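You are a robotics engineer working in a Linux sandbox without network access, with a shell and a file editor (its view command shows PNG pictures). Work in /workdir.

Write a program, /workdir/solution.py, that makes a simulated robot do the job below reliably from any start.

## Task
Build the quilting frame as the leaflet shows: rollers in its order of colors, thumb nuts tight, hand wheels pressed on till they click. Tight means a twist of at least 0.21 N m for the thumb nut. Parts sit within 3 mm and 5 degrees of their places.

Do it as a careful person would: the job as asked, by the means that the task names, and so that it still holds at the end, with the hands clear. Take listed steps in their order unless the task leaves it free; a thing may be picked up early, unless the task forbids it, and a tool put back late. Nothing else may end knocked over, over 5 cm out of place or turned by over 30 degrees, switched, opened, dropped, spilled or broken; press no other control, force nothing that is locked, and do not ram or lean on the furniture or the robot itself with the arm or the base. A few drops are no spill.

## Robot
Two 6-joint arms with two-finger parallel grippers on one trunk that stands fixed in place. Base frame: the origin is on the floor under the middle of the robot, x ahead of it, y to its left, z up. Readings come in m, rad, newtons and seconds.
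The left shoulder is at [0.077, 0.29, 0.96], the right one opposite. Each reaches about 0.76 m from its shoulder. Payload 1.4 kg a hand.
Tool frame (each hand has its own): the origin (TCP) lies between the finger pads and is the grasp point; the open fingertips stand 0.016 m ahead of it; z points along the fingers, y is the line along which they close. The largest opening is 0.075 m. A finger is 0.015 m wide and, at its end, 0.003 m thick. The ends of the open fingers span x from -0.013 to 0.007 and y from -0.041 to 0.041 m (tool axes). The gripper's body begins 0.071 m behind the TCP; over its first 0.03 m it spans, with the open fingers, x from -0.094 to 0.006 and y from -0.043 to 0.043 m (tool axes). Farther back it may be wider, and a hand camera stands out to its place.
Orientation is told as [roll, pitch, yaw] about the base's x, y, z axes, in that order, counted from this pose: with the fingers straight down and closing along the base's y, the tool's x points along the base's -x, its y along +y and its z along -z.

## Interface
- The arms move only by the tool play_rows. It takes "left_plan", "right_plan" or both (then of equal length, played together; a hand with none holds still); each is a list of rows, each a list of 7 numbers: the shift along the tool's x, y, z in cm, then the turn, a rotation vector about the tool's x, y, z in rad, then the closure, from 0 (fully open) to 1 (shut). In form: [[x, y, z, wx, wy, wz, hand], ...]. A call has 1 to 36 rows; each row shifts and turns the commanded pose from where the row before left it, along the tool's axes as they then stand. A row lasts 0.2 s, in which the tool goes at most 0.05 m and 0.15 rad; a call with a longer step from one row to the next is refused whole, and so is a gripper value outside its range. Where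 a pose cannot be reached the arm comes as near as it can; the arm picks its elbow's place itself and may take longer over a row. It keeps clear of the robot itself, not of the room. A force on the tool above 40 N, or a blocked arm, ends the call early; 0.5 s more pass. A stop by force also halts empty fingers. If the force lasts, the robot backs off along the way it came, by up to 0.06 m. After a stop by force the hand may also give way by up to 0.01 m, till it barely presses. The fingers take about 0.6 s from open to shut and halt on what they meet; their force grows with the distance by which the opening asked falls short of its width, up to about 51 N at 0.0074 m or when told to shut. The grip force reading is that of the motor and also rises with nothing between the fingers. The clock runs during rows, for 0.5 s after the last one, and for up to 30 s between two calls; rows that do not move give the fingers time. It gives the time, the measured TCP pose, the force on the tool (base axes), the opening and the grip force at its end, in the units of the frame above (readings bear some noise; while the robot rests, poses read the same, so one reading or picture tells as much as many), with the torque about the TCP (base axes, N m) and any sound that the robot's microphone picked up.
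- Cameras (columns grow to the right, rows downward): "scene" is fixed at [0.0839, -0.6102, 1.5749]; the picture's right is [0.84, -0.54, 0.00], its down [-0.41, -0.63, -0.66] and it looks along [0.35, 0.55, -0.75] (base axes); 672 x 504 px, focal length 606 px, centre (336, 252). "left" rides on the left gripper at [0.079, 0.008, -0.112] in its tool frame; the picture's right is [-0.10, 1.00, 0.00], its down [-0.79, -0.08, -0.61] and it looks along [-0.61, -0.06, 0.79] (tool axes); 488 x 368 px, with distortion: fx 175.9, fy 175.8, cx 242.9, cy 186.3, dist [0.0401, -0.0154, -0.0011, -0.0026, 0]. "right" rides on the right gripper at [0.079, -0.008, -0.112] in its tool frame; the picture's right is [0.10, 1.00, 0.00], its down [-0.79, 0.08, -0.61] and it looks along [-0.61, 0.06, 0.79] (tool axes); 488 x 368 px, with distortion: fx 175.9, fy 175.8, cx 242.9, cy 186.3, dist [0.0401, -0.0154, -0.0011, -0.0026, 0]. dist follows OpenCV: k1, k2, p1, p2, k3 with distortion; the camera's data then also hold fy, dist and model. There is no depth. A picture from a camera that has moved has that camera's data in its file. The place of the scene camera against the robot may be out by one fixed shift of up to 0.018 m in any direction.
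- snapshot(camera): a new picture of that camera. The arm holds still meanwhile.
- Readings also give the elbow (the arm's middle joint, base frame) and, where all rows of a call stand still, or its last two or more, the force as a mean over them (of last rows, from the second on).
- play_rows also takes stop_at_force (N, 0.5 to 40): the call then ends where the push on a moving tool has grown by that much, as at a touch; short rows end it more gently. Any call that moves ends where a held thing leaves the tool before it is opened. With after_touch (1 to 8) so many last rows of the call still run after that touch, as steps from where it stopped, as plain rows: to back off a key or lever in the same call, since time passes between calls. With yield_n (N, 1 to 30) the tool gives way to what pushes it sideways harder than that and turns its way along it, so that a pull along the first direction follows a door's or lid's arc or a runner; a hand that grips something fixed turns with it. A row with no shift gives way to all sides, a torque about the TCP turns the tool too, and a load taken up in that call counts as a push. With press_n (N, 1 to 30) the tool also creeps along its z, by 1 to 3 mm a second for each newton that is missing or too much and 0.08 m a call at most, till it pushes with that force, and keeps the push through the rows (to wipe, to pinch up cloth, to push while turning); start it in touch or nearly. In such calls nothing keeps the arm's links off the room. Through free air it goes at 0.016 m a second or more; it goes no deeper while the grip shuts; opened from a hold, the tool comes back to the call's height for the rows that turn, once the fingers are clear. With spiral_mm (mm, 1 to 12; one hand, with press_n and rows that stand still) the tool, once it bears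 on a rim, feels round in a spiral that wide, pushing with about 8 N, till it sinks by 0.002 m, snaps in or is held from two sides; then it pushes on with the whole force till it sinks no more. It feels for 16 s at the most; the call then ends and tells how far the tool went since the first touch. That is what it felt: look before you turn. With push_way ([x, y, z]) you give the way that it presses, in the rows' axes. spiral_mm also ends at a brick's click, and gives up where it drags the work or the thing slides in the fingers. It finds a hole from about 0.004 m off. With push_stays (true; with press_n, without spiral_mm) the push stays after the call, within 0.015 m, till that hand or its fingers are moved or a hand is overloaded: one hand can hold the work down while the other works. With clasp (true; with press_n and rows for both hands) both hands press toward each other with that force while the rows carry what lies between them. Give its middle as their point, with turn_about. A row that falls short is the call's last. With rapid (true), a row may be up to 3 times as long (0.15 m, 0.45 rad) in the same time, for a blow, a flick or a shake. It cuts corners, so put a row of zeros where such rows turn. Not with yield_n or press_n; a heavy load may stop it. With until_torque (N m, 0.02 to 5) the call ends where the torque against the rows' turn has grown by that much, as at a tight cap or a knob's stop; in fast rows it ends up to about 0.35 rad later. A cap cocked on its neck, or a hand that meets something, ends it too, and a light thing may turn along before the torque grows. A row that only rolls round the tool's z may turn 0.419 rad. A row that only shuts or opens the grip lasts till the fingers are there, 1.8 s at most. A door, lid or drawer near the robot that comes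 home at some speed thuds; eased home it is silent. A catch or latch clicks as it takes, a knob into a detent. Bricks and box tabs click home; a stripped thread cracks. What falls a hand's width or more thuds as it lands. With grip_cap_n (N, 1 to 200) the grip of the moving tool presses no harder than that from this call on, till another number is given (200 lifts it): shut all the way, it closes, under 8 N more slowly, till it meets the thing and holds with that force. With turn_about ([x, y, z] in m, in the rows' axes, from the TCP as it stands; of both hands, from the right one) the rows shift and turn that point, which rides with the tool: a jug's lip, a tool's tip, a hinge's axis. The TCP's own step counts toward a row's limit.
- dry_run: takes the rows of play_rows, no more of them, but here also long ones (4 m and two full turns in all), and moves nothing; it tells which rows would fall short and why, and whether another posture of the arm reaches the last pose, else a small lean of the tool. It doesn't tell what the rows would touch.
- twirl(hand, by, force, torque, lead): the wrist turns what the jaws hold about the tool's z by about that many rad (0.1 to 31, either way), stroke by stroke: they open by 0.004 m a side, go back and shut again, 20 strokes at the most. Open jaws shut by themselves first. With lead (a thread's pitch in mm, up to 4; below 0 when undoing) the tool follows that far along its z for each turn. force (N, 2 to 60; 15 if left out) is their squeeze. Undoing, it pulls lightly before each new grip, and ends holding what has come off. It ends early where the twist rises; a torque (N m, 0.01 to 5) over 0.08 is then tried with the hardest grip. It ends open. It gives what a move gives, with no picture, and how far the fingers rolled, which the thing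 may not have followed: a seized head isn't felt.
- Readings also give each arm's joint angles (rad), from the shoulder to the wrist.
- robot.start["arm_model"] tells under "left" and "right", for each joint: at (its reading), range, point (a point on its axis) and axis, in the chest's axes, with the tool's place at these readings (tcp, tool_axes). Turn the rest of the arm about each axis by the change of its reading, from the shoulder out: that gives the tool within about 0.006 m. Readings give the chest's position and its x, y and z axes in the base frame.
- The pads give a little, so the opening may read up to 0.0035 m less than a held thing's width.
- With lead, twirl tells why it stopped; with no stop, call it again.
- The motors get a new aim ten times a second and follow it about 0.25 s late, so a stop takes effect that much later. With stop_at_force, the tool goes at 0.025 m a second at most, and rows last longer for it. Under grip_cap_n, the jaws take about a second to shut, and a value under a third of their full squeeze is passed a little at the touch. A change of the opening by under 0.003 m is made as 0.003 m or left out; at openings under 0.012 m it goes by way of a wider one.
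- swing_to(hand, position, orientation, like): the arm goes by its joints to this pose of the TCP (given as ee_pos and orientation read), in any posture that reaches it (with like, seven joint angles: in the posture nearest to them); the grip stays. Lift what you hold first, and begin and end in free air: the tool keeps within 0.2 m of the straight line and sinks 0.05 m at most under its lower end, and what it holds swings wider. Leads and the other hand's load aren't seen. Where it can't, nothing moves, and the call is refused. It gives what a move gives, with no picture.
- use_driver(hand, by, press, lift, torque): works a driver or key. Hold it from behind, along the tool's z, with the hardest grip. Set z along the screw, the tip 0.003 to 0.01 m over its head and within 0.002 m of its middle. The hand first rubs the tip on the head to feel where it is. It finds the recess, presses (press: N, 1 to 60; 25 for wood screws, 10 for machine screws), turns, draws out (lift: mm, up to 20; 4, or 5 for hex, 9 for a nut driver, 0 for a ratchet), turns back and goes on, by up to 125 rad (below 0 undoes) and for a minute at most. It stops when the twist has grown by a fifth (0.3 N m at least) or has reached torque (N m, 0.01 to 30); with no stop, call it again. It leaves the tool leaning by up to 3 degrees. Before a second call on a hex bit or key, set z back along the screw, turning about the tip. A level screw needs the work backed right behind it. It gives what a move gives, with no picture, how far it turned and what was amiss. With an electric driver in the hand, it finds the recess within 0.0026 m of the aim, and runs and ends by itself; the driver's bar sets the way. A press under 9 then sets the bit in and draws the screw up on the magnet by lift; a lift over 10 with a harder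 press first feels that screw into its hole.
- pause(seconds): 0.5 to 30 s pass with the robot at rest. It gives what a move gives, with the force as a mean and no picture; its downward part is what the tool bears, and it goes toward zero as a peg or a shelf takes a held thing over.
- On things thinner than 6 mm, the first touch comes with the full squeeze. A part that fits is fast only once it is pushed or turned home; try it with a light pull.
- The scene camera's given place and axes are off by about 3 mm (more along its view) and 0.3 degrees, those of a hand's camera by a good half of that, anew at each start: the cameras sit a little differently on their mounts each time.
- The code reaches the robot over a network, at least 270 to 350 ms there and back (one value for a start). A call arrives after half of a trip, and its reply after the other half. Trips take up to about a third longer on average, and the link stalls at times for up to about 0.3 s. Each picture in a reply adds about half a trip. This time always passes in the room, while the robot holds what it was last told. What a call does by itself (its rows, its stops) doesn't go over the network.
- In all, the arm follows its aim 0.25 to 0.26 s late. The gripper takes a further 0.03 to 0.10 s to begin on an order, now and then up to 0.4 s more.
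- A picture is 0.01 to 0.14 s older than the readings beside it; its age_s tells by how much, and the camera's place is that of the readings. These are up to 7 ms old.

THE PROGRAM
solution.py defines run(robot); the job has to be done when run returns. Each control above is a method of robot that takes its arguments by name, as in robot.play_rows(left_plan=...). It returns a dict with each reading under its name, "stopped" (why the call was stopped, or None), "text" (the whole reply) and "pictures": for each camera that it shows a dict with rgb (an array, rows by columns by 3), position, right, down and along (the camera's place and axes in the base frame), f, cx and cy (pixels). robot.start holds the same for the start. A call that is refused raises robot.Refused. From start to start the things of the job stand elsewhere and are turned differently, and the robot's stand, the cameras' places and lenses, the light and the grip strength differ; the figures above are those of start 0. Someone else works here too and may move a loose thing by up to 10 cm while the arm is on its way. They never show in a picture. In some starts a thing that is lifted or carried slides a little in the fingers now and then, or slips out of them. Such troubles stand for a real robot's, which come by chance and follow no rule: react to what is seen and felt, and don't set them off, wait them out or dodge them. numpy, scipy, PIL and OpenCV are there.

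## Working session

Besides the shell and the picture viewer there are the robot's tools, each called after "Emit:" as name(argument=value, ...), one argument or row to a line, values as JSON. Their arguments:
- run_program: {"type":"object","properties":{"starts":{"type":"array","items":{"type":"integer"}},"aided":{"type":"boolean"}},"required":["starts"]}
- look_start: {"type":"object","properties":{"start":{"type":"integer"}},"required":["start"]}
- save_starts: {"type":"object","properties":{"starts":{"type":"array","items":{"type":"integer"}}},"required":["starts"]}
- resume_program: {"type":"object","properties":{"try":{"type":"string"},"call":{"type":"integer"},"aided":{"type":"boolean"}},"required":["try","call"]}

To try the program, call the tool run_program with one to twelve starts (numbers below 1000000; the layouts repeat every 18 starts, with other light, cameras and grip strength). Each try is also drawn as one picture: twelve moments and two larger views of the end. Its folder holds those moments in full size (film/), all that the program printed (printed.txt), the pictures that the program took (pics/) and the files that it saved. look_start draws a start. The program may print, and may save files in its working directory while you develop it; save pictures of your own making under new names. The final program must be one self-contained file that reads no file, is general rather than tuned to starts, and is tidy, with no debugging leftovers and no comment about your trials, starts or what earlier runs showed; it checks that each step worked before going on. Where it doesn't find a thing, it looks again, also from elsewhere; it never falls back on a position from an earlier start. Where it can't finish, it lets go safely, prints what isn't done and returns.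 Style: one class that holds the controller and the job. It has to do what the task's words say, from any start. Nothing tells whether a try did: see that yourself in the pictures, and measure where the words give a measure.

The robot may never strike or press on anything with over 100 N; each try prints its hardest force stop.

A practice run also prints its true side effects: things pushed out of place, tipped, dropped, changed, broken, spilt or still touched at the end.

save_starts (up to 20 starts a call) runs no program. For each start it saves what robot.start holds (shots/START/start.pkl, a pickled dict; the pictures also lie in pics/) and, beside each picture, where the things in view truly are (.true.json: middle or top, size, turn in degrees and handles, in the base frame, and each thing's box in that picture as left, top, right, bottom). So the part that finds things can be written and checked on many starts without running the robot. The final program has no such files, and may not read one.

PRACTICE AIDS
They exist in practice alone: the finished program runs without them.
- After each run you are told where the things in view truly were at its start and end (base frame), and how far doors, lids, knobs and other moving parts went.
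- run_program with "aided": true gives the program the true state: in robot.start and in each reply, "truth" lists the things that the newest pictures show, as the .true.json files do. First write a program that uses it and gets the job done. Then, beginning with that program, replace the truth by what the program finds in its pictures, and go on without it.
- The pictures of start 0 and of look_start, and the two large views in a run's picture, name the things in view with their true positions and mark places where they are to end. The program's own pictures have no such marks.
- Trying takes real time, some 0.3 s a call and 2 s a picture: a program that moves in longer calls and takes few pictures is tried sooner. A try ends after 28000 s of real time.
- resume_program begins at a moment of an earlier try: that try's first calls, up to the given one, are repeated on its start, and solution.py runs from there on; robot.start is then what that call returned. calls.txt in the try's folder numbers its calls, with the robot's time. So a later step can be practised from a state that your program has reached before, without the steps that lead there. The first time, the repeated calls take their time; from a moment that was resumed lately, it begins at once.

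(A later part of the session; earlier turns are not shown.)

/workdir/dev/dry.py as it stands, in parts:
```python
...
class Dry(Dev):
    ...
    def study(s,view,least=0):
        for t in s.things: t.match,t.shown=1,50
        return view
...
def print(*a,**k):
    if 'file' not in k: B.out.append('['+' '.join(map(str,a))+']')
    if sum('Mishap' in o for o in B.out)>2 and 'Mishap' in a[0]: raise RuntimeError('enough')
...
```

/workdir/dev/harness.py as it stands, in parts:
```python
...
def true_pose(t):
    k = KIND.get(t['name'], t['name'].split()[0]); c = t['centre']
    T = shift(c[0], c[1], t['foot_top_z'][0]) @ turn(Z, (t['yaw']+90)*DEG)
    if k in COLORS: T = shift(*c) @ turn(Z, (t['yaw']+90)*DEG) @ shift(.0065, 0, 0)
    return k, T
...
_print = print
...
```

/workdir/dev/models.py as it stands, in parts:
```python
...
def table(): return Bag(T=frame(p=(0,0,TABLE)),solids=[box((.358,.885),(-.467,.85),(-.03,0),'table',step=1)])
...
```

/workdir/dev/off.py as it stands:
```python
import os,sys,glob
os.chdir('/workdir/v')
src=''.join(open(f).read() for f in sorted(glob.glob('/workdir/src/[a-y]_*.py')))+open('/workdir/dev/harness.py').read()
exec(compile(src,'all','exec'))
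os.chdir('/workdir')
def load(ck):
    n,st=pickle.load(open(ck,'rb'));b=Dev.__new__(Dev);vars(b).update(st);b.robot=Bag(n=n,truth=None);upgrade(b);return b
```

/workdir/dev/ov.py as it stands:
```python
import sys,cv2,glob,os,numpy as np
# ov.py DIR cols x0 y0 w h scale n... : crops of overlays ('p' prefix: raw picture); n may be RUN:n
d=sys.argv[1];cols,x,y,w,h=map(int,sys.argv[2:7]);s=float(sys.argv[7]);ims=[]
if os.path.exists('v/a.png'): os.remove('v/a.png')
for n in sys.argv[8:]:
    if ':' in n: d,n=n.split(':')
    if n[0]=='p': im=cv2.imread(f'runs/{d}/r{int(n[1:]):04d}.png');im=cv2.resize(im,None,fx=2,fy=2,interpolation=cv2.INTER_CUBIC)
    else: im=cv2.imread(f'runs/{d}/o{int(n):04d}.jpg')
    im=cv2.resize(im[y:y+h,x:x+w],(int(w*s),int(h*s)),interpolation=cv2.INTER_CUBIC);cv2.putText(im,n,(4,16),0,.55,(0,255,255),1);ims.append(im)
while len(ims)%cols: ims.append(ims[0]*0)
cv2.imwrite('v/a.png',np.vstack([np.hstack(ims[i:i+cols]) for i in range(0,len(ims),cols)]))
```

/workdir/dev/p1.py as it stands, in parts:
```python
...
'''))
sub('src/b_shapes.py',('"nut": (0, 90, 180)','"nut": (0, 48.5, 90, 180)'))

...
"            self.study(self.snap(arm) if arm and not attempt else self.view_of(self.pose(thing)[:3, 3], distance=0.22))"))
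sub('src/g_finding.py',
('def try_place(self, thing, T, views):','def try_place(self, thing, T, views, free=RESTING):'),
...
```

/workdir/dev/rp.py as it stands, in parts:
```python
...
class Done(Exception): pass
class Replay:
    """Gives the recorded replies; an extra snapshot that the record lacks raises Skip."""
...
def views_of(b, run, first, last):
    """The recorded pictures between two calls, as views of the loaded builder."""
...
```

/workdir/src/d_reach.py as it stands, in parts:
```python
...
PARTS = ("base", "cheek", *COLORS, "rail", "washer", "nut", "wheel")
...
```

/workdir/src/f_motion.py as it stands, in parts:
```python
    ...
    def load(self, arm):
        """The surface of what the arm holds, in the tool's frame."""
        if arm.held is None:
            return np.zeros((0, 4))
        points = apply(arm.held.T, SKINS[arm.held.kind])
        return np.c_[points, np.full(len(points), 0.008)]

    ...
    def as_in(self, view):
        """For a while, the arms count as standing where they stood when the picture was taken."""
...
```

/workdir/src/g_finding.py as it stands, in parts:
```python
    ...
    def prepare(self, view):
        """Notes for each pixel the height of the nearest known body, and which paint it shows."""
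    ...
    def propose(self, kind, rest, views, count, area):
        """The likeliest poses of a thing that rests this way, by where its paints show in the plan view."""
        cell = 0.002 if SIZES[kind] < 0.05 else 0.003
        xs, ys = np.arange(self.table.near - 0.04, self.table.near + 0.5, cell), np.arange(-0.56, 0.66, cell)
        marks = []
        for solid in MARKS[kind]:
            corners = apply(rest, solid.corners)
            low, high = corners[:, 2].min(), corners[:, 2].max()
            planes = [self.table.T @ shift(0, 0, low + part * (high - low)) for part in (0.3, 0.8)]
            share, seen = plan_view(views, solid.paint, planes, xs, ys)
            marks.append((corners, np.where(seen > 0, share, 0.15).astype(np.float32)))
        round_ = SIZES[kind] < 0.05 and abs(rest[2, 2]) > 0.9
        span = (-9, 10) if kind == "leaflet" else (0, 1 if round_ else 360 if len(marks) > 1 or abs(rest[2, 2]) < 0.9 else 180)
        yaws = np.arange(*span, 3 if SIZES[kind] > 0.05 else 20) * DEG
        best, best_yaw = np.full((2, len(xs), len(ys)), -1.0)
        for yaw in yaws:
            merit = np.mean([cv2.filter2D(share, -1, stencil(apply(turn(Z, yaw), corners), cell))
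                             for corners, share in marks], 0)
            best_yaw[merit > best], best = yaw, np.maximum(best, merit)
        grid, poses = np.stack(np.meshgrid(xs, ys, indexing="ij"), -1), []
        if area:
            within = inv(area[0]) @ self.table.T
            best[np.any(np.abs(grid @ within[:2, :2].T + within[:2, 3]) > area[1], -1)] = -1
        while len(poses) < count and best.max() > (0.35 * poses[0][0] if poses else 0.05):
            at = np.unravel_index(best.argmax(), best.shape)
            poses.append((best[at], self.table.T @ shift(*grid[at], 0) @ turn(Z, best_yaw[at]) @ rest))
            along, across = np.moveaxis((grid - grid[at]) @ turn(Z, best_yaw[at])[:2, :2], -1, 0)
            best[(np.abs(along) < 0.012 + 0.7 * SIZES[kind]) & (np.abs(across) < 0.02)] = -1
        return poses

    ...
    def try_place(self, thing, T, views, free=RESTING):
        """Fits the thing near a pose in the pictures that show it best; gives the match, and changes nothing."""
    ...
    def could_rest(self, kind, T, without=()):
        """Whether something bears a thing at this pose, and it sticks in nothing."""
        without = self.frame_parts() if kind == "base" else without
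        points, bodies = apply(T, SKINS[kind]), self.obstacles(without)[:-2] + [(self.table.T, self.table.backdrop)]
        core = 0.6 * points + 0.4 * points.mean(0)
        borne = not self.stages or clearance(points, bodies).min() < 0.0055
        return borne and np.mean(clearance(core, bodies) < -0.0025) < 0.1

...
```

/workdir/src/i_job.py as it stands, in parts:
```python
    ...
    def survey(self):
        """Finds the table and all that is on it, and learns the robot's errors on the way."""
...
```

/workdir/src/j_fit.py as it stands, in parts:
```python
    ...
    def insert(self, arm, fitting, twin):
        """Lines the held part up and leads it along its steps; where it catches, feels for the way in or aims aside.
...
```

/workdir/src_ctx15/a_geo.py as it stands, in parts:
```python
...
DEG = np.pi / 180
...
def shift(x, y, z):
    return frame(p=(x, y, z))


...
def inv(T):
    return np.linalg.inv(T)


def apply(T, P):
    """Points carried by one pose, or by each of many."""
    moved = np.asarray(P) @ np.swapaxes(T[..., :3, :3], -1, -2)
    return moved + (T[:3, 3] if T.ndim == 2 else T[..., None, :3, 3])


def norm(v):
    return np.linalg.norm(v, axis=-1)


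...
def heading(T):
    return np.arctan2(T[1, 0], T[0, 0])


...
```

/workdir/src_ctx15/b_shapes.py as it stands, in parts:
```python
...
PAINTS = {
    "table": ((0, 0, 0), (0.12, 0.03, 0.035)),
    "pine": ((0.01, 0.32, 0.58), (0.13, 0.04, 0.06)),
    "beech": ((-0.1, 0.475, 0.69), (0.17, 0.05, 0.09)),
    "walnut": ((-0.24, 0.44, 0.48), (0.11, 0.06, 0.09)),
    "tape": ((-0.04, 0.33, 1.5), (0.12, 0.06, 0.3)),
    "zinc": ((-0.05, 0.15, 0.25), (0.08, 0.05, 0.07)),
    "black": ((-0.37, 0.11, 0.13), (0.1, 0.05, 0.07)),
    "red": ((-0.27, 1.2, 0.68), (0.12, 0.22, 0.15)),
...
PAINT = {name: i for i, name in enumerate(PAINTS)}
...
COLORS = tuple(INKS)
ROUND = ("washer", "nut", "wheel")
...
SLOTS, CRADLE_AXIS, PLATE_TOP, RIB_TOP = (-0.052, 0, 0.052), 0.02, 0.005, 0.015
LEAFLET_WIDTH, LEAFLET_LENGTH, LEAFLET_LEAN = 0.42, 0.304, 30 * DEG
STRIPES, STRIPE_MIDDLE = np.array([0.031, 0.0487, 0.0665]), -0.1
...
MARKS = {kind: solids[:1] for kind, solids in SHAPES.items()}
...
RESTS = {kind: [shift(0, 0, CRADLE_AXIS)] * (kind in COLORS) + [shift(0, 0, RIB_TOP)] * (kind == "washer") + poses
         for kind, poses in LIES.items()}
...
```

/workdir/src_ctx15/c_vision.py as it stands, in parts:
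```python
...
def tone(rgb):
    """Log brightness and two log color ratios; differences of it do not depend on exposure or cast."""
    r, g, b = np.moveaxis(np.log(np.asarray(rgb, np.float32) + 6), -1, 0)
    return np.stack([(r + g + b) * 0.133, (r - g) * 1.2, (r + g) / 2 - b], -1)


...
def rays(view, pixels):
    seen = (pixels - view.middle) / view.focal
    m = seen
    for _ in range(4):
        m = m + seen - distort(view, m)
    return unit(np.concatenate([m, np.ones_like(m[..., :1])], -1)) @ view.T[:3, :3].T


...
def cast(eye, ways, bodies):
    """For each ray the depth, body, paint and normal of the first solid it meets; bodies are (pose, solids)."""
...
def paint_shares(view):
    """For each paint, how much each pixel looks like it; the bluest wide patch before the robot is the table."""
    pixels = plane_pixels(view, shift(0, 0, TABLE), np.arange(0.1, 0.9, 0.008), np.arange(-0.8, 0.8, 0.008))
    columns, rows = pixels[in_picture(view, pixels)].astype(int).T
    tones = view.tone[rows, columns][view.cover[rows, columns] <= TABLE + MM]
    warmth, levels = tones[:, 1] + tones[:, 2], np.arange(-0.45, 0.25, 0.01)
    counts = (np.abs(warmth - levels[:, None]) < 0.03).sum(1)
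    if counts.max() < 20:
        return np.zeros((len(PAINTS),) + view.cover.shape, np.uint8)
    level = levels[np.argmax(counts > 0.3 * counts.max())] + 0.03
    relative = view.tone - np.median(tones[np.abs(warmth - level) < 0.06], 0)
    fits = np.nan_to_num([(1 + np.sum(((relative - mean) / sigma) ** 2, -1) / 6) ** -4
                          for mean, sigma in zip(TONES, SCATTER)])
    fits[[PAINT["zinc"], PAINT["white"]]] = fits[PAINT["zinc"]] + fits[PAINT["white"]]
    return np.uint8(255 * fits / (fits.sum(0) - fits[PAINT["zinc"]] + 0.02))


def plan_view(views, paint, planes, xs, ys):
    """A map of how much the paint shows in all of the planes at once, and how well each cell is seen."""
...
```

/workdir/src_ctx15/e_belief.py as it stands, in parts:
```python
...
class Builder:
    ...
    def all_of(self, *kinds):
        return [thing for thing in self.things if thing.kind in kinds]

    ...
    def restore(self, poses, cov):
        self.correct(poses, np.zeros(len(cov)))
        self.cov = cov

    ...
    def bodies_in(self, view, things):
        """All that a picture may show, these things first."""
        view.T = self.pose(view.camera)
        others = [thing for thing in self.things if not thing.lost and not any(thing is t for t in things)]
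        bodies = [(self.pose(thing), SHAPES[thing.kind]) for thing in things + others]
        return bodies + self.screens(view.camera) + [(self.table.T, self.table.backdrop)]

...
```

```bash
cd /workdir && sed -n 110,211p src/f_motion.py; cat > dev/q59.py <<'E'
exec(open('/workdir/dev/rp.py').read())
# q59.py RUN... : the first round of the survey again, from the recorded pictures
def resurvey(run):
    old = load(f'runs/{run}/ck_survey.pkl'); known = [(t.kind, t.T.copy()) for t in old.things if not t.lost]
    b = load(f'runs/{run}/ck_survey.pkl'); r = Replay(run, 0)
    scenes = [n for n in sorted(r.pics) if r.by[n][2]['camera'] == 'scene']
    b.restore(b.untaught[0], b.untaught[1].copy()); b.nodes = b.nodes[:len(b.untaught[0])]; b.things = []; b.table = b.base = None; b.stages = []
    for a in b.arms.values(): a.play = np.zeros(6)
    views = views_of(b, run, 1, scenes[1]); state = Bag(sweeps=0)
    def sweep(yaws):
        state.sweeps += 1
        if state.sweeps > 1: raise Done()
        return views[1:]
    def view_of(*a, **k): raise Done()
    b.snap, b.sweep, b.view_of, b.checkpoint = (lambda: views[0]), sweep, view_of, (lambda n: 0)
    t0 = time.time(); done = True
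    try: b.survey()
    except Done: done = False
    lf = b.all_of('leaflet')[0]
    wrong = [(t.kind, t.T[:3, 3].round(3)) for t in b.things if not t.lost and t.kind != 'leaflet' and min([norm(T[:3, 3] - t.T[:3, 3]) for k, T in known if k == t.kind] + [9]) > .006]
    _print(run, 'layout', int(run.split('start')[1]) % 18, 'lost', [t.kind for t in b.things if t.lost and not (done and t is lf)], 'differs', wrong, 'leaflet', lf.T[:2, 3].round(3), '%.1f' % (heading(lf.T) / DEG), '%.0fs' % (time.time() - t0), flush=True)
    return b, views
if __name__ == '__main__':
    for run in sys.argv[1:]: resurvey(run)
E
python3 dev/q59.py 034_start114 & python3 dev/q59.py 034_start124; wait
```

```text
        plain = links(arm.root.T, np.linspace(start, end, 12))[-1]
        length = norm(np.diff(plain[:, :3, 3], axis=0)).sum() + 0.2 * np.abs(end - start).max()
        count = int(length / 0.03) + 2
        plain = links(arm.root.T, np.linspace(start, end, count))[-1]
        inward = unit((arm.root.T[:3, 3] - plain[:, :3, 3]) * (1, 1, 0))
        ease = np.sin(np.linspace(0, np.pi, count))[:, None] ** 0.7
        bodies, load, best = self.obstacles(arms=[self.other(arm)]), self.load(arm), (-9, None)
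        low, high = limits(arm) + arm.joints.T + [[0.02], [-0.02]]
        for level, drawn, aside in DETOURS:
            middle = plain.copy()
            middle[:, 2, 3] = np.maximum(middle[:, 2, 3], TABLE + level)
            middle[:, :3, 3] += ease * (drawn * inward + aside * np.cross(inward, UP))
            rise, sink = (int(abs(middle[i, 2, 3] - plain[i, 2, 3]) / 0.03) + 1 for i in (0, -1))
            way = np.concatenate([[plain[0]], between(plain[0], middle[0], rise), middle[1:],
                                  between(middle[-1], plain[-1], sink)])
            way = posture(arm.root.T, way, min(start[2], end[2], -0.85)).clip(low, high)
            way = way[np.r_[True, norm(np.diff(way, axis=0)) > 1e-4]]
            fine = (np.repeat(way, 2, 0)[1:] + np.repeat(way, 2, 0)[:-1]) / 2
            free = room(arm.root.T, fine, opening, bodies, load, extra=0.008)
            gone = np.r_[0, norm(np.diff(links(arm.root.T, fine)[-1][:, :3, 3], axis=0)).cumsum()] / 0.2
            wanted = np.minimum(np.minimum(free[0] + gone, free[-1] + gone[-1] - gone) - 0.05, 1)
            merit = min(1, 1 + np.min((free - wanted) / wanted.clip(0.3)))
            best = max(best, (merit - 0.3 * (level + drawn + abs(aside)), way), key=lambda option: option[0])
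            if merit == 1:
                break
        if best[0] < 0.3:
            raise NoWay(f"the {arm.name} arm finds no free way")
        return best[1] - self.bend(arm, best[1])

    def run_free(self, courses, pace):
        """Runs courses through free air; where the arms then come to rest tells what they are commanded to."""
        rests = []
        for arm, postures, *_ in courses:
            rests.append(arm.angles)
            for angles in postures:
                rests[-1] = np.clip(rests[-1], angles - FRICTION, angles + FRICTION)
        if not self.play(courses, pace, still=3):
            raise Trouble(f"an arm did not get through: {self.halt}")
        for (arm, *_), rest in zip(courses, rests):
            arm.trips, arm.bias = arm.trips + 1, np.zeros(6)
            drift = gap(self.reading(arm), links(arm.foot, rest)[-1])
            arm.command = nudge(arm.command, drift * (1 if norm(drift[:3]) > 0.008 else max(1 / arm.trips, 0.2)))

    def travel(self, arm, T, opening=None):
        """Goes through free space to the pose, the fingers meanwhile taking the opening."""
        closure = arm.closure if opening is None else np.clip(1 - opening / STROKE, 0, 1)
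        way = self.route(arm, T, max(arm.opening, opening or 0))
        arm.way_out = 0.05 * UP
        self.run_free([(arm, way, [arm.closure] * (len(way) // 2) + [closure] * (len(way) - len(way) // 2))], 0.045)
        arm.way_out = None

    def withdraw(self, arms):
        """Draws the hands straight back out of the work, the way they came."""
        moves = [(arm, shift(*arm.way_out) @ self.pose(arm.tool)) for arm in arms if arm.way_out is not None]
        for _ in range(2):
            if any(norm(gap(T, self.pose(arm.tool))[:3]) > 0.009 for arm, T in moves):
                self.run_free(self.straight(moves, 0.015), 0.018)
        for arm in arms:
            arm.way_out = None

    def parking(self, arm):
        """The pose in which a hand is out of the way, in front of its shoulder."""
        return pointing((*arm.foot[:2, 3] + 0.22 * self.table.T[:2, X], TABLE + 0.24), heading(self.table.T), 15 * DEG)

    def park(self, arm):
        if norm(gap(self.parking(arm), self.pose(arm.tool))[:3]) > 0.03:
            self.travel(arm, self.parking(arm))

    def snap(self, arm=None):
        """A picture from an arm's camera or the fixed one, with the robot's state when it was taken."""
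        name = arm.name if arm else "scene"
        view = make_view(self.robot.snapshot(camera=name)["pictures"][name])
        if arm:
            self.set_angles(arm, view.T @ inv(arm.mount))
        view.arm, view.camera = arm, arm.lens if arm else self.scene
        view.state = [(a.angles, a.play, a.opening) for a in self.arms.values()]
        view.T, view.shares = self.pose(view.camera), None
        return view

    @contextmanager
    def as_in(self, view):
        """For a while, the arms count as standing where they stood when the picture was taken."""
        def swap(states):
            before = [(arm.angles, arm.play, arm.opening) for arm in self.arms.values()]
            for arm, state in zip(self.arms.values(), states):
                arm.angles, arm.play, arm.opening = state
            return before

        now = swap(view.state)
        try:
            yield
        finally:
            swap(now)

    def study(self, view, least=0.35):
        with self.as_in(view):
            self.forget_slack(view)
            self.absorb(view, least)
        return view

    def look(self, arm=None):
        return self.study(self.snap(arm))
034_start114 layout 6 lost ['cheek'] differs [] leaflet [ 0.685 -0.06 ] 0.4 28s
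034_start124 layout 16 lost ['cheek', 'nut'] differs [] leaflet [ 0.706 -0.063] 1.2 29s
```

```bash
cd /workdir && cp -r src src_ctx16 && ls -d runs/0{27,28,29,30,32,34}_start* | xargs -n1 basename | awk -F start '!s[$2]++' > dev/surveys.txt; wc -l dev/surveys.txt; cat > dev/sall.sh <<'E'
#!/bin/bash
# sall.sh out : survey regression over all recorded surveys
cd /workdir; export OMP_NUM_THREADS=1 OPENBLAS_NUM_THREADS=1
python3 dev/q59.py $(sed -n 1~2p dev/surveys.txt) > $1.1 2>&1 &
python3 dev/q59.py $(sed -n 2~2p dev/surveys.txt) > $1.2 2>&1
wait; cat $1.1 $1.2 | sort -k3,3n > $1; rm $1.1 $1.2
E
chmod +x dev/sall.sh; sed -i 's/    for run in sys.argv\[1:\]: resurvey(run)/    for run in sys.argv[1:]:\n        try: resurvey(run)\n        except Exception as e: _print(run, "layout 99 ERROR", repr(e)[:200], flush=True)/' dev/q59.py; dev/sall.sh v/base.txt; cat v/base.txt
```

```text
64 dev/surveys.txt
Still running in the background as job /tmp/bash_jobs.1000/009dde0c113f (pid 16696).
```

```bash
cd /workdir && cat > dev/q60.py <<'E'
__name__ = 'x'; exec(open('/workdir/dev/q59.py').read())
# q60.py RUN kind : offers for a kind after the first round
run, kind = sys.argv[1:3]
b, views = resurvey(run)
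for t in b.all_of(kind): _print(t.lost, t.T[:3, 3]); t.lost = True
for v in views: b.prepare(v)
for m, T in b.propose(kind, RESTS[kind][0], views, 8, None):
    tr = b.try_place(b.all_of(kind)[0], T, views)
    _print('%.2f' % m, T[:3, 3], '%.0f' % (heading(T) / DEG), 'match %.2f shown %.0f' % (tr.match, tr.shown), tr.T[:3, 3], '%.0f' % (heading(tr.T) / DEG), b.could_rest(kind, tr.T))
xs, ys = np.arange(b.table.near - 0.04, b.table.near + 0.5, .002), np.arange(-0.56, 0.66, .002)
solid = MARKS[kind][0]; c = solid.corners; planes = [b.table.T @ shift(0, 0, c[:, 2].min() + p * np.ptp(c[:, 2])) for p in (.3, .8)]
ims = []
for vs in [views] + [[v] for v in views[:5]]:
    share, seen = plan_view(vs, solid.paint, planes, xs, ys); im = np.dstack([share * 255] * 3); im[seen == 0] = (0, 0, 90); ims.append(im[::-1, ::-1])
cv2.imwrite('v/a.png', np.vstack([np.hstack(ims[i:i + 2]) for i in (0, 2, 4)]))
E
python3 dev/q60.py 034_start124 cheek; grep -E '"name": "side cheek"' -r shots/16/pics/000_scene.true.json >/dev/null; python3 -c "
import json
for x in json.load(open('shots/16/pics/000_scene.true.json'))['things']:
    if x['name'] in ('side cheek','cap rail','thumb nut'): print(x)"
```

```text
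034_start124 layout 16 lost ['cheek', 'nut'] differs [] leaflet [ 0.706 -0.063] 1.2 41s
False [ 0.544 -0.193  0.74 ]
True [0. 0. 0.]
0.15 [ 0.546 -0.181  0.74 ] 8 match 0.72 shown 516 [ 0.544 -0.192  0.74 ] 2 True
0.14 [ 0.534 -0.208  0.74 ] 3 match 0.67 shown 522 [ 0.544 -0.193  0.74 ] 2 True
0.13 [ 0.492 -0.231  0.74 ] 62 match 0.05 shown 502 [ 0.492 -0.231  0.74 ] 62 True
0.13 [ 0.54  -0.229  0.74 ] 158 match 0.16 shown 546 [ 0.54  -0.229  0.74 ] 158 True
0.13 [ 0.551 -0.37   0.74 ] 3 match 0.06 shown 439 [ 0.551 -0.37   0.74 ] 3 False
0.12 [ 0.481 -0.168  0.74 ] 86 match 0.06 shown 413 [ 0.481 -0.168  0.74 ] 86 True
0.12 [ 0.454 -0.12   0.74 ] 86 match 0.10 shown 420 [ 0.454 -0.12   0.74 ] 86 False
0.11 [ 0.513 -0.24   0.74 ] 38 match 0.08 shown 469 [ 0.513 -0.24   0.74 ] 38 True
{'name': 'side cheek', 'centre': [0.543, -0.182, 0.767], 'size': [0.02, 0.216, 0.055], 'yaw': -88.0, 'tilt': 0, 'foot_top_z': [0.74, 0.795], 'box': [412, 158, 444, 255]}
{'name': 'cap rail', 'centre': [0.555, -0.309, 0.747], 'size': [0.02, 0.216, 0.014], 'yaw': -92.0, 'tilt': 0, 'foot_top_z': [0.74, 0.754], 'box': [467, 151, 482, 178]}
{'name': 'side cheek', 'centre': [0.566, -0.244, 0.767], 'size': [0.02, 0.216, 0.055], 'yaw': -81.0, 'tilt': 0, 'foot_top_z': [0.74, 0.795], 'box': [431, 145, 459, 182]}
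{'name': 'cap rail', 'centre': [0.55, -0.359, 0.747], 'size': [0.02, 0.216, 0.014], 'yaw': -88.0, 'tilt': 0, 'foot_top_z': [0.74, 0.754], 'box': [485, 149, 511, 196]}
{'name': 'thumb nut', 'centre': [0.44, -0.421, 0.748], 'size': [0.028, 0.028, 0.017], 'yaw': -17.0, 'tilt': 0, 'foot_top_z': [0.74, 0.757], 'box': [539, 224, 552, 236]}[ WARN:0@48.864] global loadsave.cpp:1063 imwrite_ Unsupported depth image for selected encoder is fallbacked to CV_8U.
```

View /workdir/v/a.png

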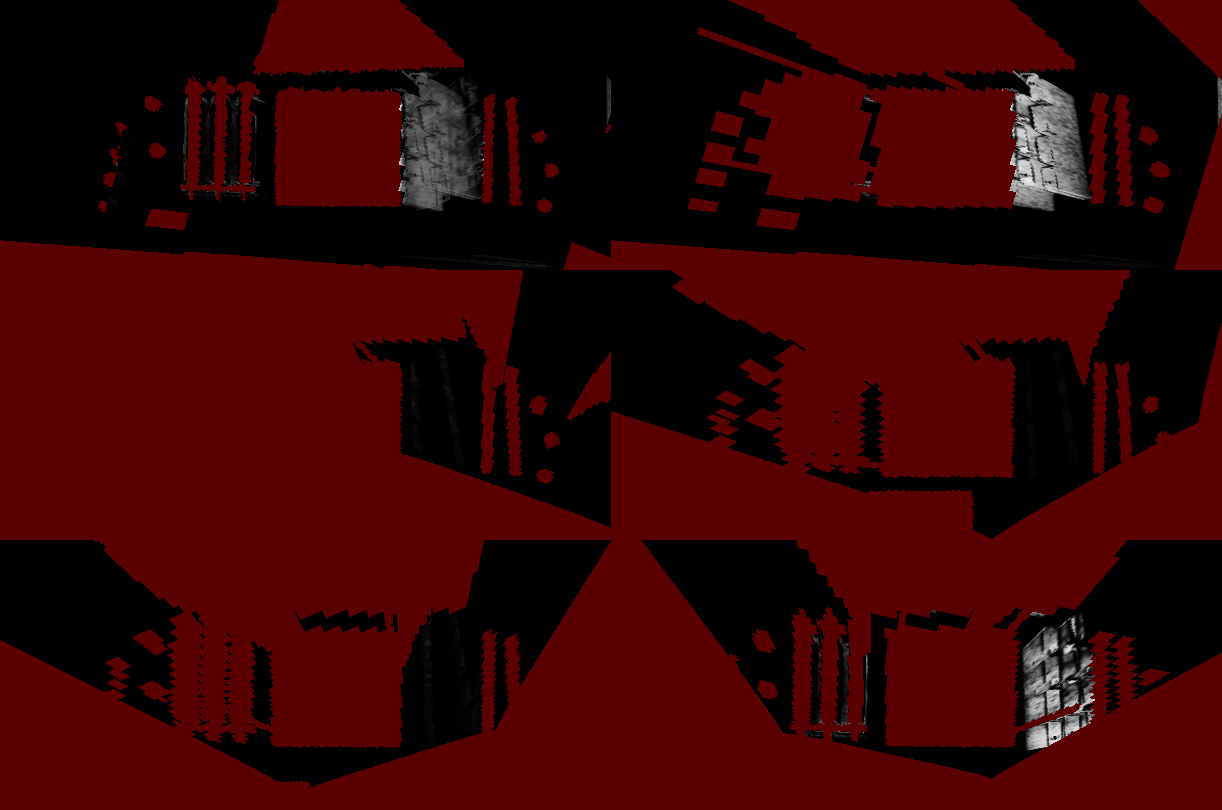

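```bash
cd /workdir && cat > dev/q61.py <<'E'
exec(open('/workdir/dev/rp.py').read())
# q61.py RUN... : the tones of the paints against the table's, for each camera
names = list(PAINTS)
for run in sys.argv[1:]:
    b = load(f'runs/{run}/ck_survey.pkl'); r = Replay(run, 0)
    scenes = [n for n in sorted(r.pics) if r.by[n][2]['camera'] == 'scene']
    views = views_of(b, run, 1, scenes[1]); per = {}
    for v in views[:-1]:
        b.study(v)
        with b.as_in(v): bodies = b.bodies_in(v, [])
        grid = np.stack(np.meshgrid(*(np.arange(0, n, 2) for n in v.size)), -1)
        _, body, paint, normal = cast(v.T[:3, 3], rays(v, grid.reshape(-1, 2).astype(float)), bodies)
        P = paint.reshape(grid.shape[:2]); t = v.tone[::2, ::2]; rgb = v.rgb[::2, ::2]
        core = lambda k: cv2.erode(np.uint8(P == PAINT[k]), np.ones((3, 3))) > 0
        d = _.reshape(P.shape); W = v.T[:3, 3] + rays(v, grid.astype(float)) * d[..., None]; W = apply(inv(b.table.T), W.reshape(-1, 3)).reshape(W.shape)
        tb = core('table') & (np.abs(W[..., 1]) < .42) & (W[..., 0] < .72)
        ref = np.median(t[tb], 0); cam = v.arm.name if v.arm else 'scene'
        per.setdefault(cam, {}).setdefault('ref', []).append(ref[None]); per[cam].setdefault('rgb', []).append(rgb[tb][::50])
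        for k in ('pine', 'beech', 'walnut', 'black', 'red', 'tape'): per[cam].setdefault(k, []).append(t[core(k)] - ref)
    for cam, d in per.items():
        _print(run, cam.ljust(5), ' '.join('%s %s' % (k, ','.join(('%.0f' if k == 'rgb' else '%.2f') % x for x in np.median(np.vstack(a), 0))) for k, a in d.items() if len(np.vstack(a)) > 5), flush=True)
E
python3 dev/q61.py 034_start124 034_start114 034_start109 034_start110; python3 dev/ov.py 034_start124 2 0 0 976 736 0.7 4 6 8 11
```

```text
034_start124 scene rgb 105,102,100 pine 0.02,0.34,0.61 beech -0.28,0.47,0.69 walnut -0.52,0.42,0.45 black -0.45,0.10,0.09 red -0.54,1.17,0.65 tape -0.07,0.35,1.70
034_start124 right rgb 85,106,124 pine 0.02,0.33,0.59 beech -0.19,0.46,0.65 walnut -0.23,0.44,0.48 black -0.33,0.09,0.12 red -0.32,1.26,0.66 tape -0.02,0.35,1.62
034_start124 left  rgb 126,113,110 pine -0.05,0.33,0.59 beech -0.32,0.51,0.75 walnut -0.31,0.51,0.74 black -0.56,0.11,0.12 red -0.31,1.33,0.74 tape 0.02,0.32,1.49
034_start114 scene rgb 106,110,119 pine 0.01,0.34,0.61 beech -0.33,0.46,0.66 walnut -0.46,0.45,0.48 black -0.48,0.09,0.06 red -0.52,1.29,0.67 tape -0.12,0.37,1.70
034_start114 right rgb 117,121,127 pine -0.00,0.33,0.59 beech -0.25,0.48,0.67 walnut -0.25,0.47,0.52 black -0.39,0.12,0.15 red -0.29,1.27,0.70 tape -0.09,0.35,1.62
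034_start114 left  rgb 129,135,143 pine -0.04,0.32,0.57 beech -0.35,0.51,0.74 walnut -0.37,0.44,0.47 black -0.52,0.10,0.09 red -0.27,1.26,0.69 tape 0.01,0.27,1.35
034_start109 scene rgb 76,76,81 pine 0.14,0.32,0.55 beech -0.03,0.46,0.62 walnut -0.11,0.43,0.46 black -0.20,0.09,0.09 red -0.13,1.24,0.65 tape 0.08,0.30,1.21
034_start109 right rgb 79,77,77 pine 0.04,0.33,0.57 beech -0.09,0.48,0.69 walnut -0.20,0.45,0.49 black -0.28,0.11,0.12 red -0.24,1.24,0.64 tape -0.00,0.33,1.62
034_start109 left  rgb 101,103,109 pine -0.01,0.32,0.57 beech -0.30,0.50,0.72 walnut -0.25,0.39,0.39 black -0.58,0.08,0.07 red -0.21,1.27,0.67 tape 0.04,0.33,1.44
034_start110 scene rgb 85,83,89 pine 0.04,0.31,0.57 beech -0.15,0.47,0.66 walnut -0.19,0.46,0.50 black -0.27,0.11,0.13 red -0.29,0.66,0.45 tape -0.43,0.11,0.05
034_start110 right rgb 107,109,115 pine 0.01,0.33,0.59 beech -0.17,0.47,0.66 walnut -0.24,0.45,0.49 black -0.34,0.11,0.13 red -0.29,1.24,0.64 tape -0.04,0.34,1.65
034_start110 left  rgb 97,100,106 pine -0.05,0.33,0.58 beech -0.34,0.50,0.73 walnut -0.46,0.40,0.41 black -0.58,0.10,0.10 red -0.28,1.32,0.71 tape -0.01,0.33,1.50
```

View /workdir/v/a.png

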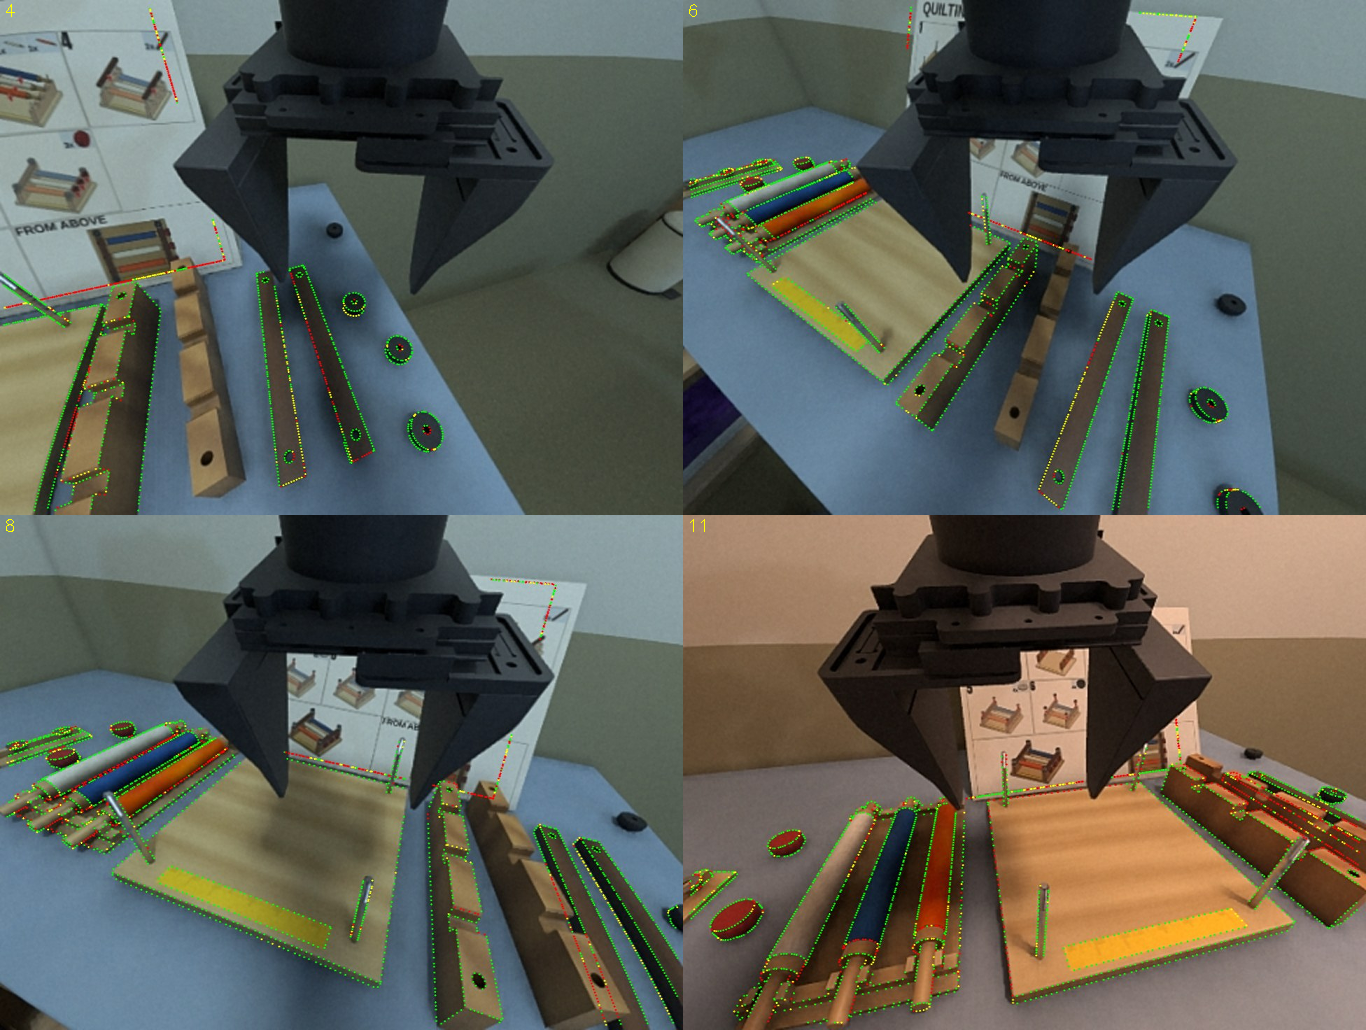

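```bash
cd /workdir; python3 - <<'E'
import sys; sys.path.insert(0,'dev'); from ed import *
sub('src/c_vision.py', ("np.arange(-0.45, 0.25, 0.01)", "np.arange(-0.9, 0.7, 0.01)"))
sub('src/b_shapes.py', ('"black": ((-0.37, 0.11, 0.13), (0.1, 0.05, 0.07))', '"black": ((-0.37, 0.11, 0.13), (0.13, 0.05, 0.07))'),
    ("0.42, 0.304, 30 * DEG", "0.4215, 0.304, 29.4 * DEG"))
E
sleep 500; cat v/base.txt.1 v/base.txt.2 | sort -k3,3n
```

```text
cat: v/base.txt.1: No such file or directory
cat: v/base.txt.2: No such file or directory
```

```bash
cd /workdir && cut -c1-170 v/base.txt
```

```text
028_start54 layout 0 lost ['wheel'] differs [] leaflet [ 0.697 -0.027] 0.8 22s
029_start72 layout 0 lost [] differs [] leaflet [ 0.698 -0.011] 0.7 26s
030_start90 layout 0 lost [] differs [] leaflet [ 0.696 -0.015] 0.6 24s
032_start108 layout 0 lost [] differs [] leaflet [ 0.694 -0.015] 0.7 22s
027_start37 layout 1 lost [] differs [] leaflet [ 0.69  -0.081] -1.3 19s
028_start55 layout 1 lost [] differs [] leaflet [ 0.681 -0.081] -1.2 23s
029_start73 layout 1 lost [] differs [] leaflet [ 0.698 -0.081] -1.1 19s
032_start91 layout 1 lost [] differs [('base', array([ 0.557, -0.013,  0.74 ])), ('orange', array([0.583, 0.164, 0.76 ])), ('blue', array([0.583, 0.216, 0.76 ])), ('cheek
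034_start109 layout 1 lost [] differs [] leaflet [ 0.7   -0.076] -1.8 25s
028_start56 layout 2 lost ['wheel'] differs [] leaflet [ 0.687 -0.077] -0.2 20s
029_start74 layout 2 lost [] differs [] leaflet [ 0.689 -0.076] -0.5 21s
034_start110 layout 2 lost [] differs [] leaflet [ 0.688 -0.08 ] -0.6 25s
027_start39 layout 3 lost [] differs [] leaflet [ 0.689 -0.085] -0.2 20s
028_start57 layout 3 lost [] differs [] leaflet [ 0.697 -0.083] -0.3 27s
029_start75 layout 3 lost ['nut'] differs [] leaflet [ 0.697 -0.076] -0.5 22s
030_start93 layout 3 lost [] differs [] leaflet [ 0.696 -0.068] 0.1 26s
027_start40 layout 4 lost [] differs [] leaflet [ 0.688 -0.076] 0.0 21s
028_start58 layout 4 lost [] differs [] leaflet [ 0.691 -0.08 ] -0.4 25s
029_start76 layout 4 lost [] differs [] leaflet [ 0.687 -0.075] 0.1 22s
030_start94 layout 4 lost ['cheek', 'wheel'] differs [] leaflet [ 0.685 -0.074] -0.2 20s
034_start112 layout 4 lost [] differs [] leaflet [ 0.688 -0.076] -0.1 19s
027_start41 layout 5 lost [] differs [('white', array([0.52 , 0.277, 0.76 ]))] leaflet [ 0.691 -0.054] 0.9 21s
028_start59 layout 5 lost ['cheek', 'washer'] differs [] leaflet [ 0.7   -0.053] -0.3 23s
029_start77 layout 5 lost [] differs [] leaflet [ 0.7   -0.051] 0.5 21s
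030_start95 layout 5 lost [] differs [] leaflet [ 0.701 -0.049] 0.6 27s
034_start113 layout 5 lost [] differs [] leaflet [ 0.692 -0.055] 0.6 24s
027_start42 layout 6 lost [] differs [('base', array([ 0.538, -0.041,  0.74 ])), ('orange', array([0.579, 0.158, 0.76 ])), ('blue', array([0.581, 0.21 , 0.76 ])), ('cheek
028_start60 layout 6 lost [] differs [('base', array([ 0.532, -0.013,  0.74 ])), ('orange', array([0.572, 0.187, 0.76 ])), ('blue', array([0.573, 0.239, 0.76 ])), ('cheek
029_start78 layout 6 lost ['nut'] differs [] leaflet [ 0.689 -0.076] -0.1 22s
030_start96 layout 6 lost ['nut'] differs [] leaflet [ 0.685 -0.093] -0.5 26s
034_start114 layout 6 lost ['cheek'] differs [] leaflet [ 0.685 -0.06 ] 0.4 26s
027_start43 layout 7 lost [] differs [] leaflet [ 0.688 -0.076] -0.7 21s
028_start61 layout 7 lost ['wheel', 'washer'] differs [('base', array([ 0.561, -0.014,  0.74 ])), ('orange', array([0.561, 0.159, 0.76 ])), ('blue', array([0.565, 0.212, 
029_start79 layout 7 lost [] differs [] leaflet [ 0.695 -0.084] -0.4 23s
032_start97 layout 7 lost ['wheel'] differs [] leaflet [ 0.694 -0.069] -0.2 23s
034_start115 layout 7 lost ['wheel'] differs [] leaflet [ 0.692 -0.074] -0.2 20s
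028_start62 layout 8 lost ['strip', 'nut', 'washer', 'washer', 'washer', 'washer'] differs [('rail', array([ 0.458, -0.309,  0.74 ]))] leaflet [ 0.694 -0.068] -1.5 21s
029_start80 layout 8 lost [] differs [] leaflet [ 0.692 -0.07 ] -1.2 20s
032_start98 layout 8 lost [] differs [] leaflet [ 0.687 -0.064] -0.7 24s
027_start45 layout 9 lost [] differs [] leaflet [ 0.684 -0.086] -0.0 19s
028_start63 layout 9 lost [] differs [('rail', array([ 0.656, -0.358,  0.74 ]))] leaflet [ 0.678 -0.087] 0.2 22s
029_start81 layout 9 lost [] differs [] leaflet [ 0.683 -0.089] -0.1 20s
032_start99 layout 9 lost [] differs [] leaflet [ 0.683 -0.088] -0.2 22s
028_start64 layout 10 lost [] differs [] leaflet [ 0.69  -0.077] -0.4 20s
029_start82 layout 10 lost ['washer'] differs [] leaflet [ 0.694 -0.077] 0.3 19s
034_start118 layout 10 lost [] differs [] leaflet [ 0.688 -0.086] -0.6 35s
029_start83 layout 11 lost [] differs [('washer', array([0.609, 0.026, 0.755]))] leaflet [ 0.47  -0.511] -46.0 17s
030_start101 layout 11 lost ['nut'] differs [('nut', array([ 0.281, -0.789,  0.74 ]))] leaflet [ 0.474 -0.514] -45.9 21s
034_start119 layout 11 lost ['washer'] differs [] leaflet [ 0.477 -0.516] -46.2 29s
028_start66 layout 12 lost [] differs [] leaflet [ 0.695 -0.079] 0.1 21s
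030_start84 layout 12 lost [] differs [] leaflet [ 0.694 -0.078] 0.4 23s
032_start102 layout 12 lost [] differs [] leaflet [ 0.677 -0.088] -0.3 28s
030_start85 layout 13 lost [] differs [] leaflet [ 0.686 -0.07 ] -0.1 24s
034_start121 layout 13 lost [] differs [] leaflet [ 0.688 -0.073] -0.1 31s
030_start86 layout 14 lost ['nut'] differs [] leaflet [ 0.7  -0.08] 0.1 26s
034_start122 layout 14 lost ['cheek'] differs [] leaflet [ 0.681 -0.064] 0.5 35s
027_start51 layout 15 lost ['wheel'] differs [] leaflet [ 0.691 -0.069] 0.2 20s
030_start87 layout 15 lost [] differs [] leaflet [ 0.693 -0.07 ] -0.1 25s
027_start52 layout 16 lost [] differs [] leaflet [ 0.686 -0.073] -0.8 22s
030_start88 layout 16 lost [] differs [] leaflet [ 0.678 -0.079] -0.1 21s
034_start124 layout 16 lost ['cheek', 'nut'] differs [] leaflet [ 0.706 -0.063] 1.2 39s
027_start53 layout 17 lost [] differs [('orange', array([0.59 , 0.172, 0.76 ])), ('blue', array([0.589, 0.224, 0.76 ])), ('cradle', array([0.59 , 0.225, 0.74 ])), ('white
030_start89 layout 17 lost [] differs [] leaflet [ 0.694 -0.071] -0.2 23s
034_start125 layout 17 lost [] differs [] leaflet [ 0.699 -0.072] -0.2 39s
```

```bash
cd /workdir && python3 - <<'E'
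s=open('dev/q59.py').read()
a=s.index("    wrong = ["); b=s.index("    return b, views")
s=s[:a]+'''    L = int(run.split('start')[1]) % 18
    truth = [t for f in glob.glob(f'shots/{L}/pics/*.true.json') for t in json.load(open(f))['things']] + [t for n in r.pics if n <= scenes[1] for t in r.by[n][3].get('truth') or []]
    known = [true_pose(t) for t in truth]
    def miss(t, g=0): return min([t.T[:3, 3] - g - T[:3, 3] for k, T in known if k == t.kind] + [np.ones(3)], key=norm)
    found = [t for t in b.things if not t.lost and t.kind in PARTS]
    g = np.median([miss(t) for t in found if t.kind not in COLORS], 0)
    wrong = [(t.kind, t.T[:2, 3].round(3), round(1e3 * norm(miss(t, g)))) for t in found if norm(miss(t, g)) > (.015 if t.kind in COLORS else .005)]
    _print(run, 'layout', L, 'leaflet', ((lf.T[:2, 3] - g[:2]) * 1e3).round(), '%.1f' % (heading(lf.T) / DEG), 'lost', [t.kind for t in b.things if t.lost and not (done and t is lf)], 'wrong', wrong, '%.0fs' % (time.time() - t0), flush=True)
'''+s[b:]
open('dev/q59.py','w').write(s)
E
python3 - <<'E'
import sys; sys.path.insert(0,'/workdir/dev'); import os; os.chdir('/workdir'); from ed import *
sub('src/g_finding.py', ('''            share, seen = plan_view(views, solid.paint, planes, xs, ys)
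            marks.append((corners, np.where(seen > 0, share, 0.15).astype(np.float32)))
''','''            share, seen = plan_view(views, solid.paint, planes, xs, ys)
            share = np.where(seen > 0, share, 0.15).astype(np.float32)
            if kind in ROUND:
                share = cv2.morphologyEx(share, cv2.MORPH_TOPHAT, np.ones((25, 25)))
            marks.append((corners, share))
'''))
E
dev/sall.sh v/s1.txt; cut -c1-200 v/s1.txt
```

```text
Still running in the background as job /tmp/bash_jobs.1000/fc4c7a6d3509 (pid 16889).
```

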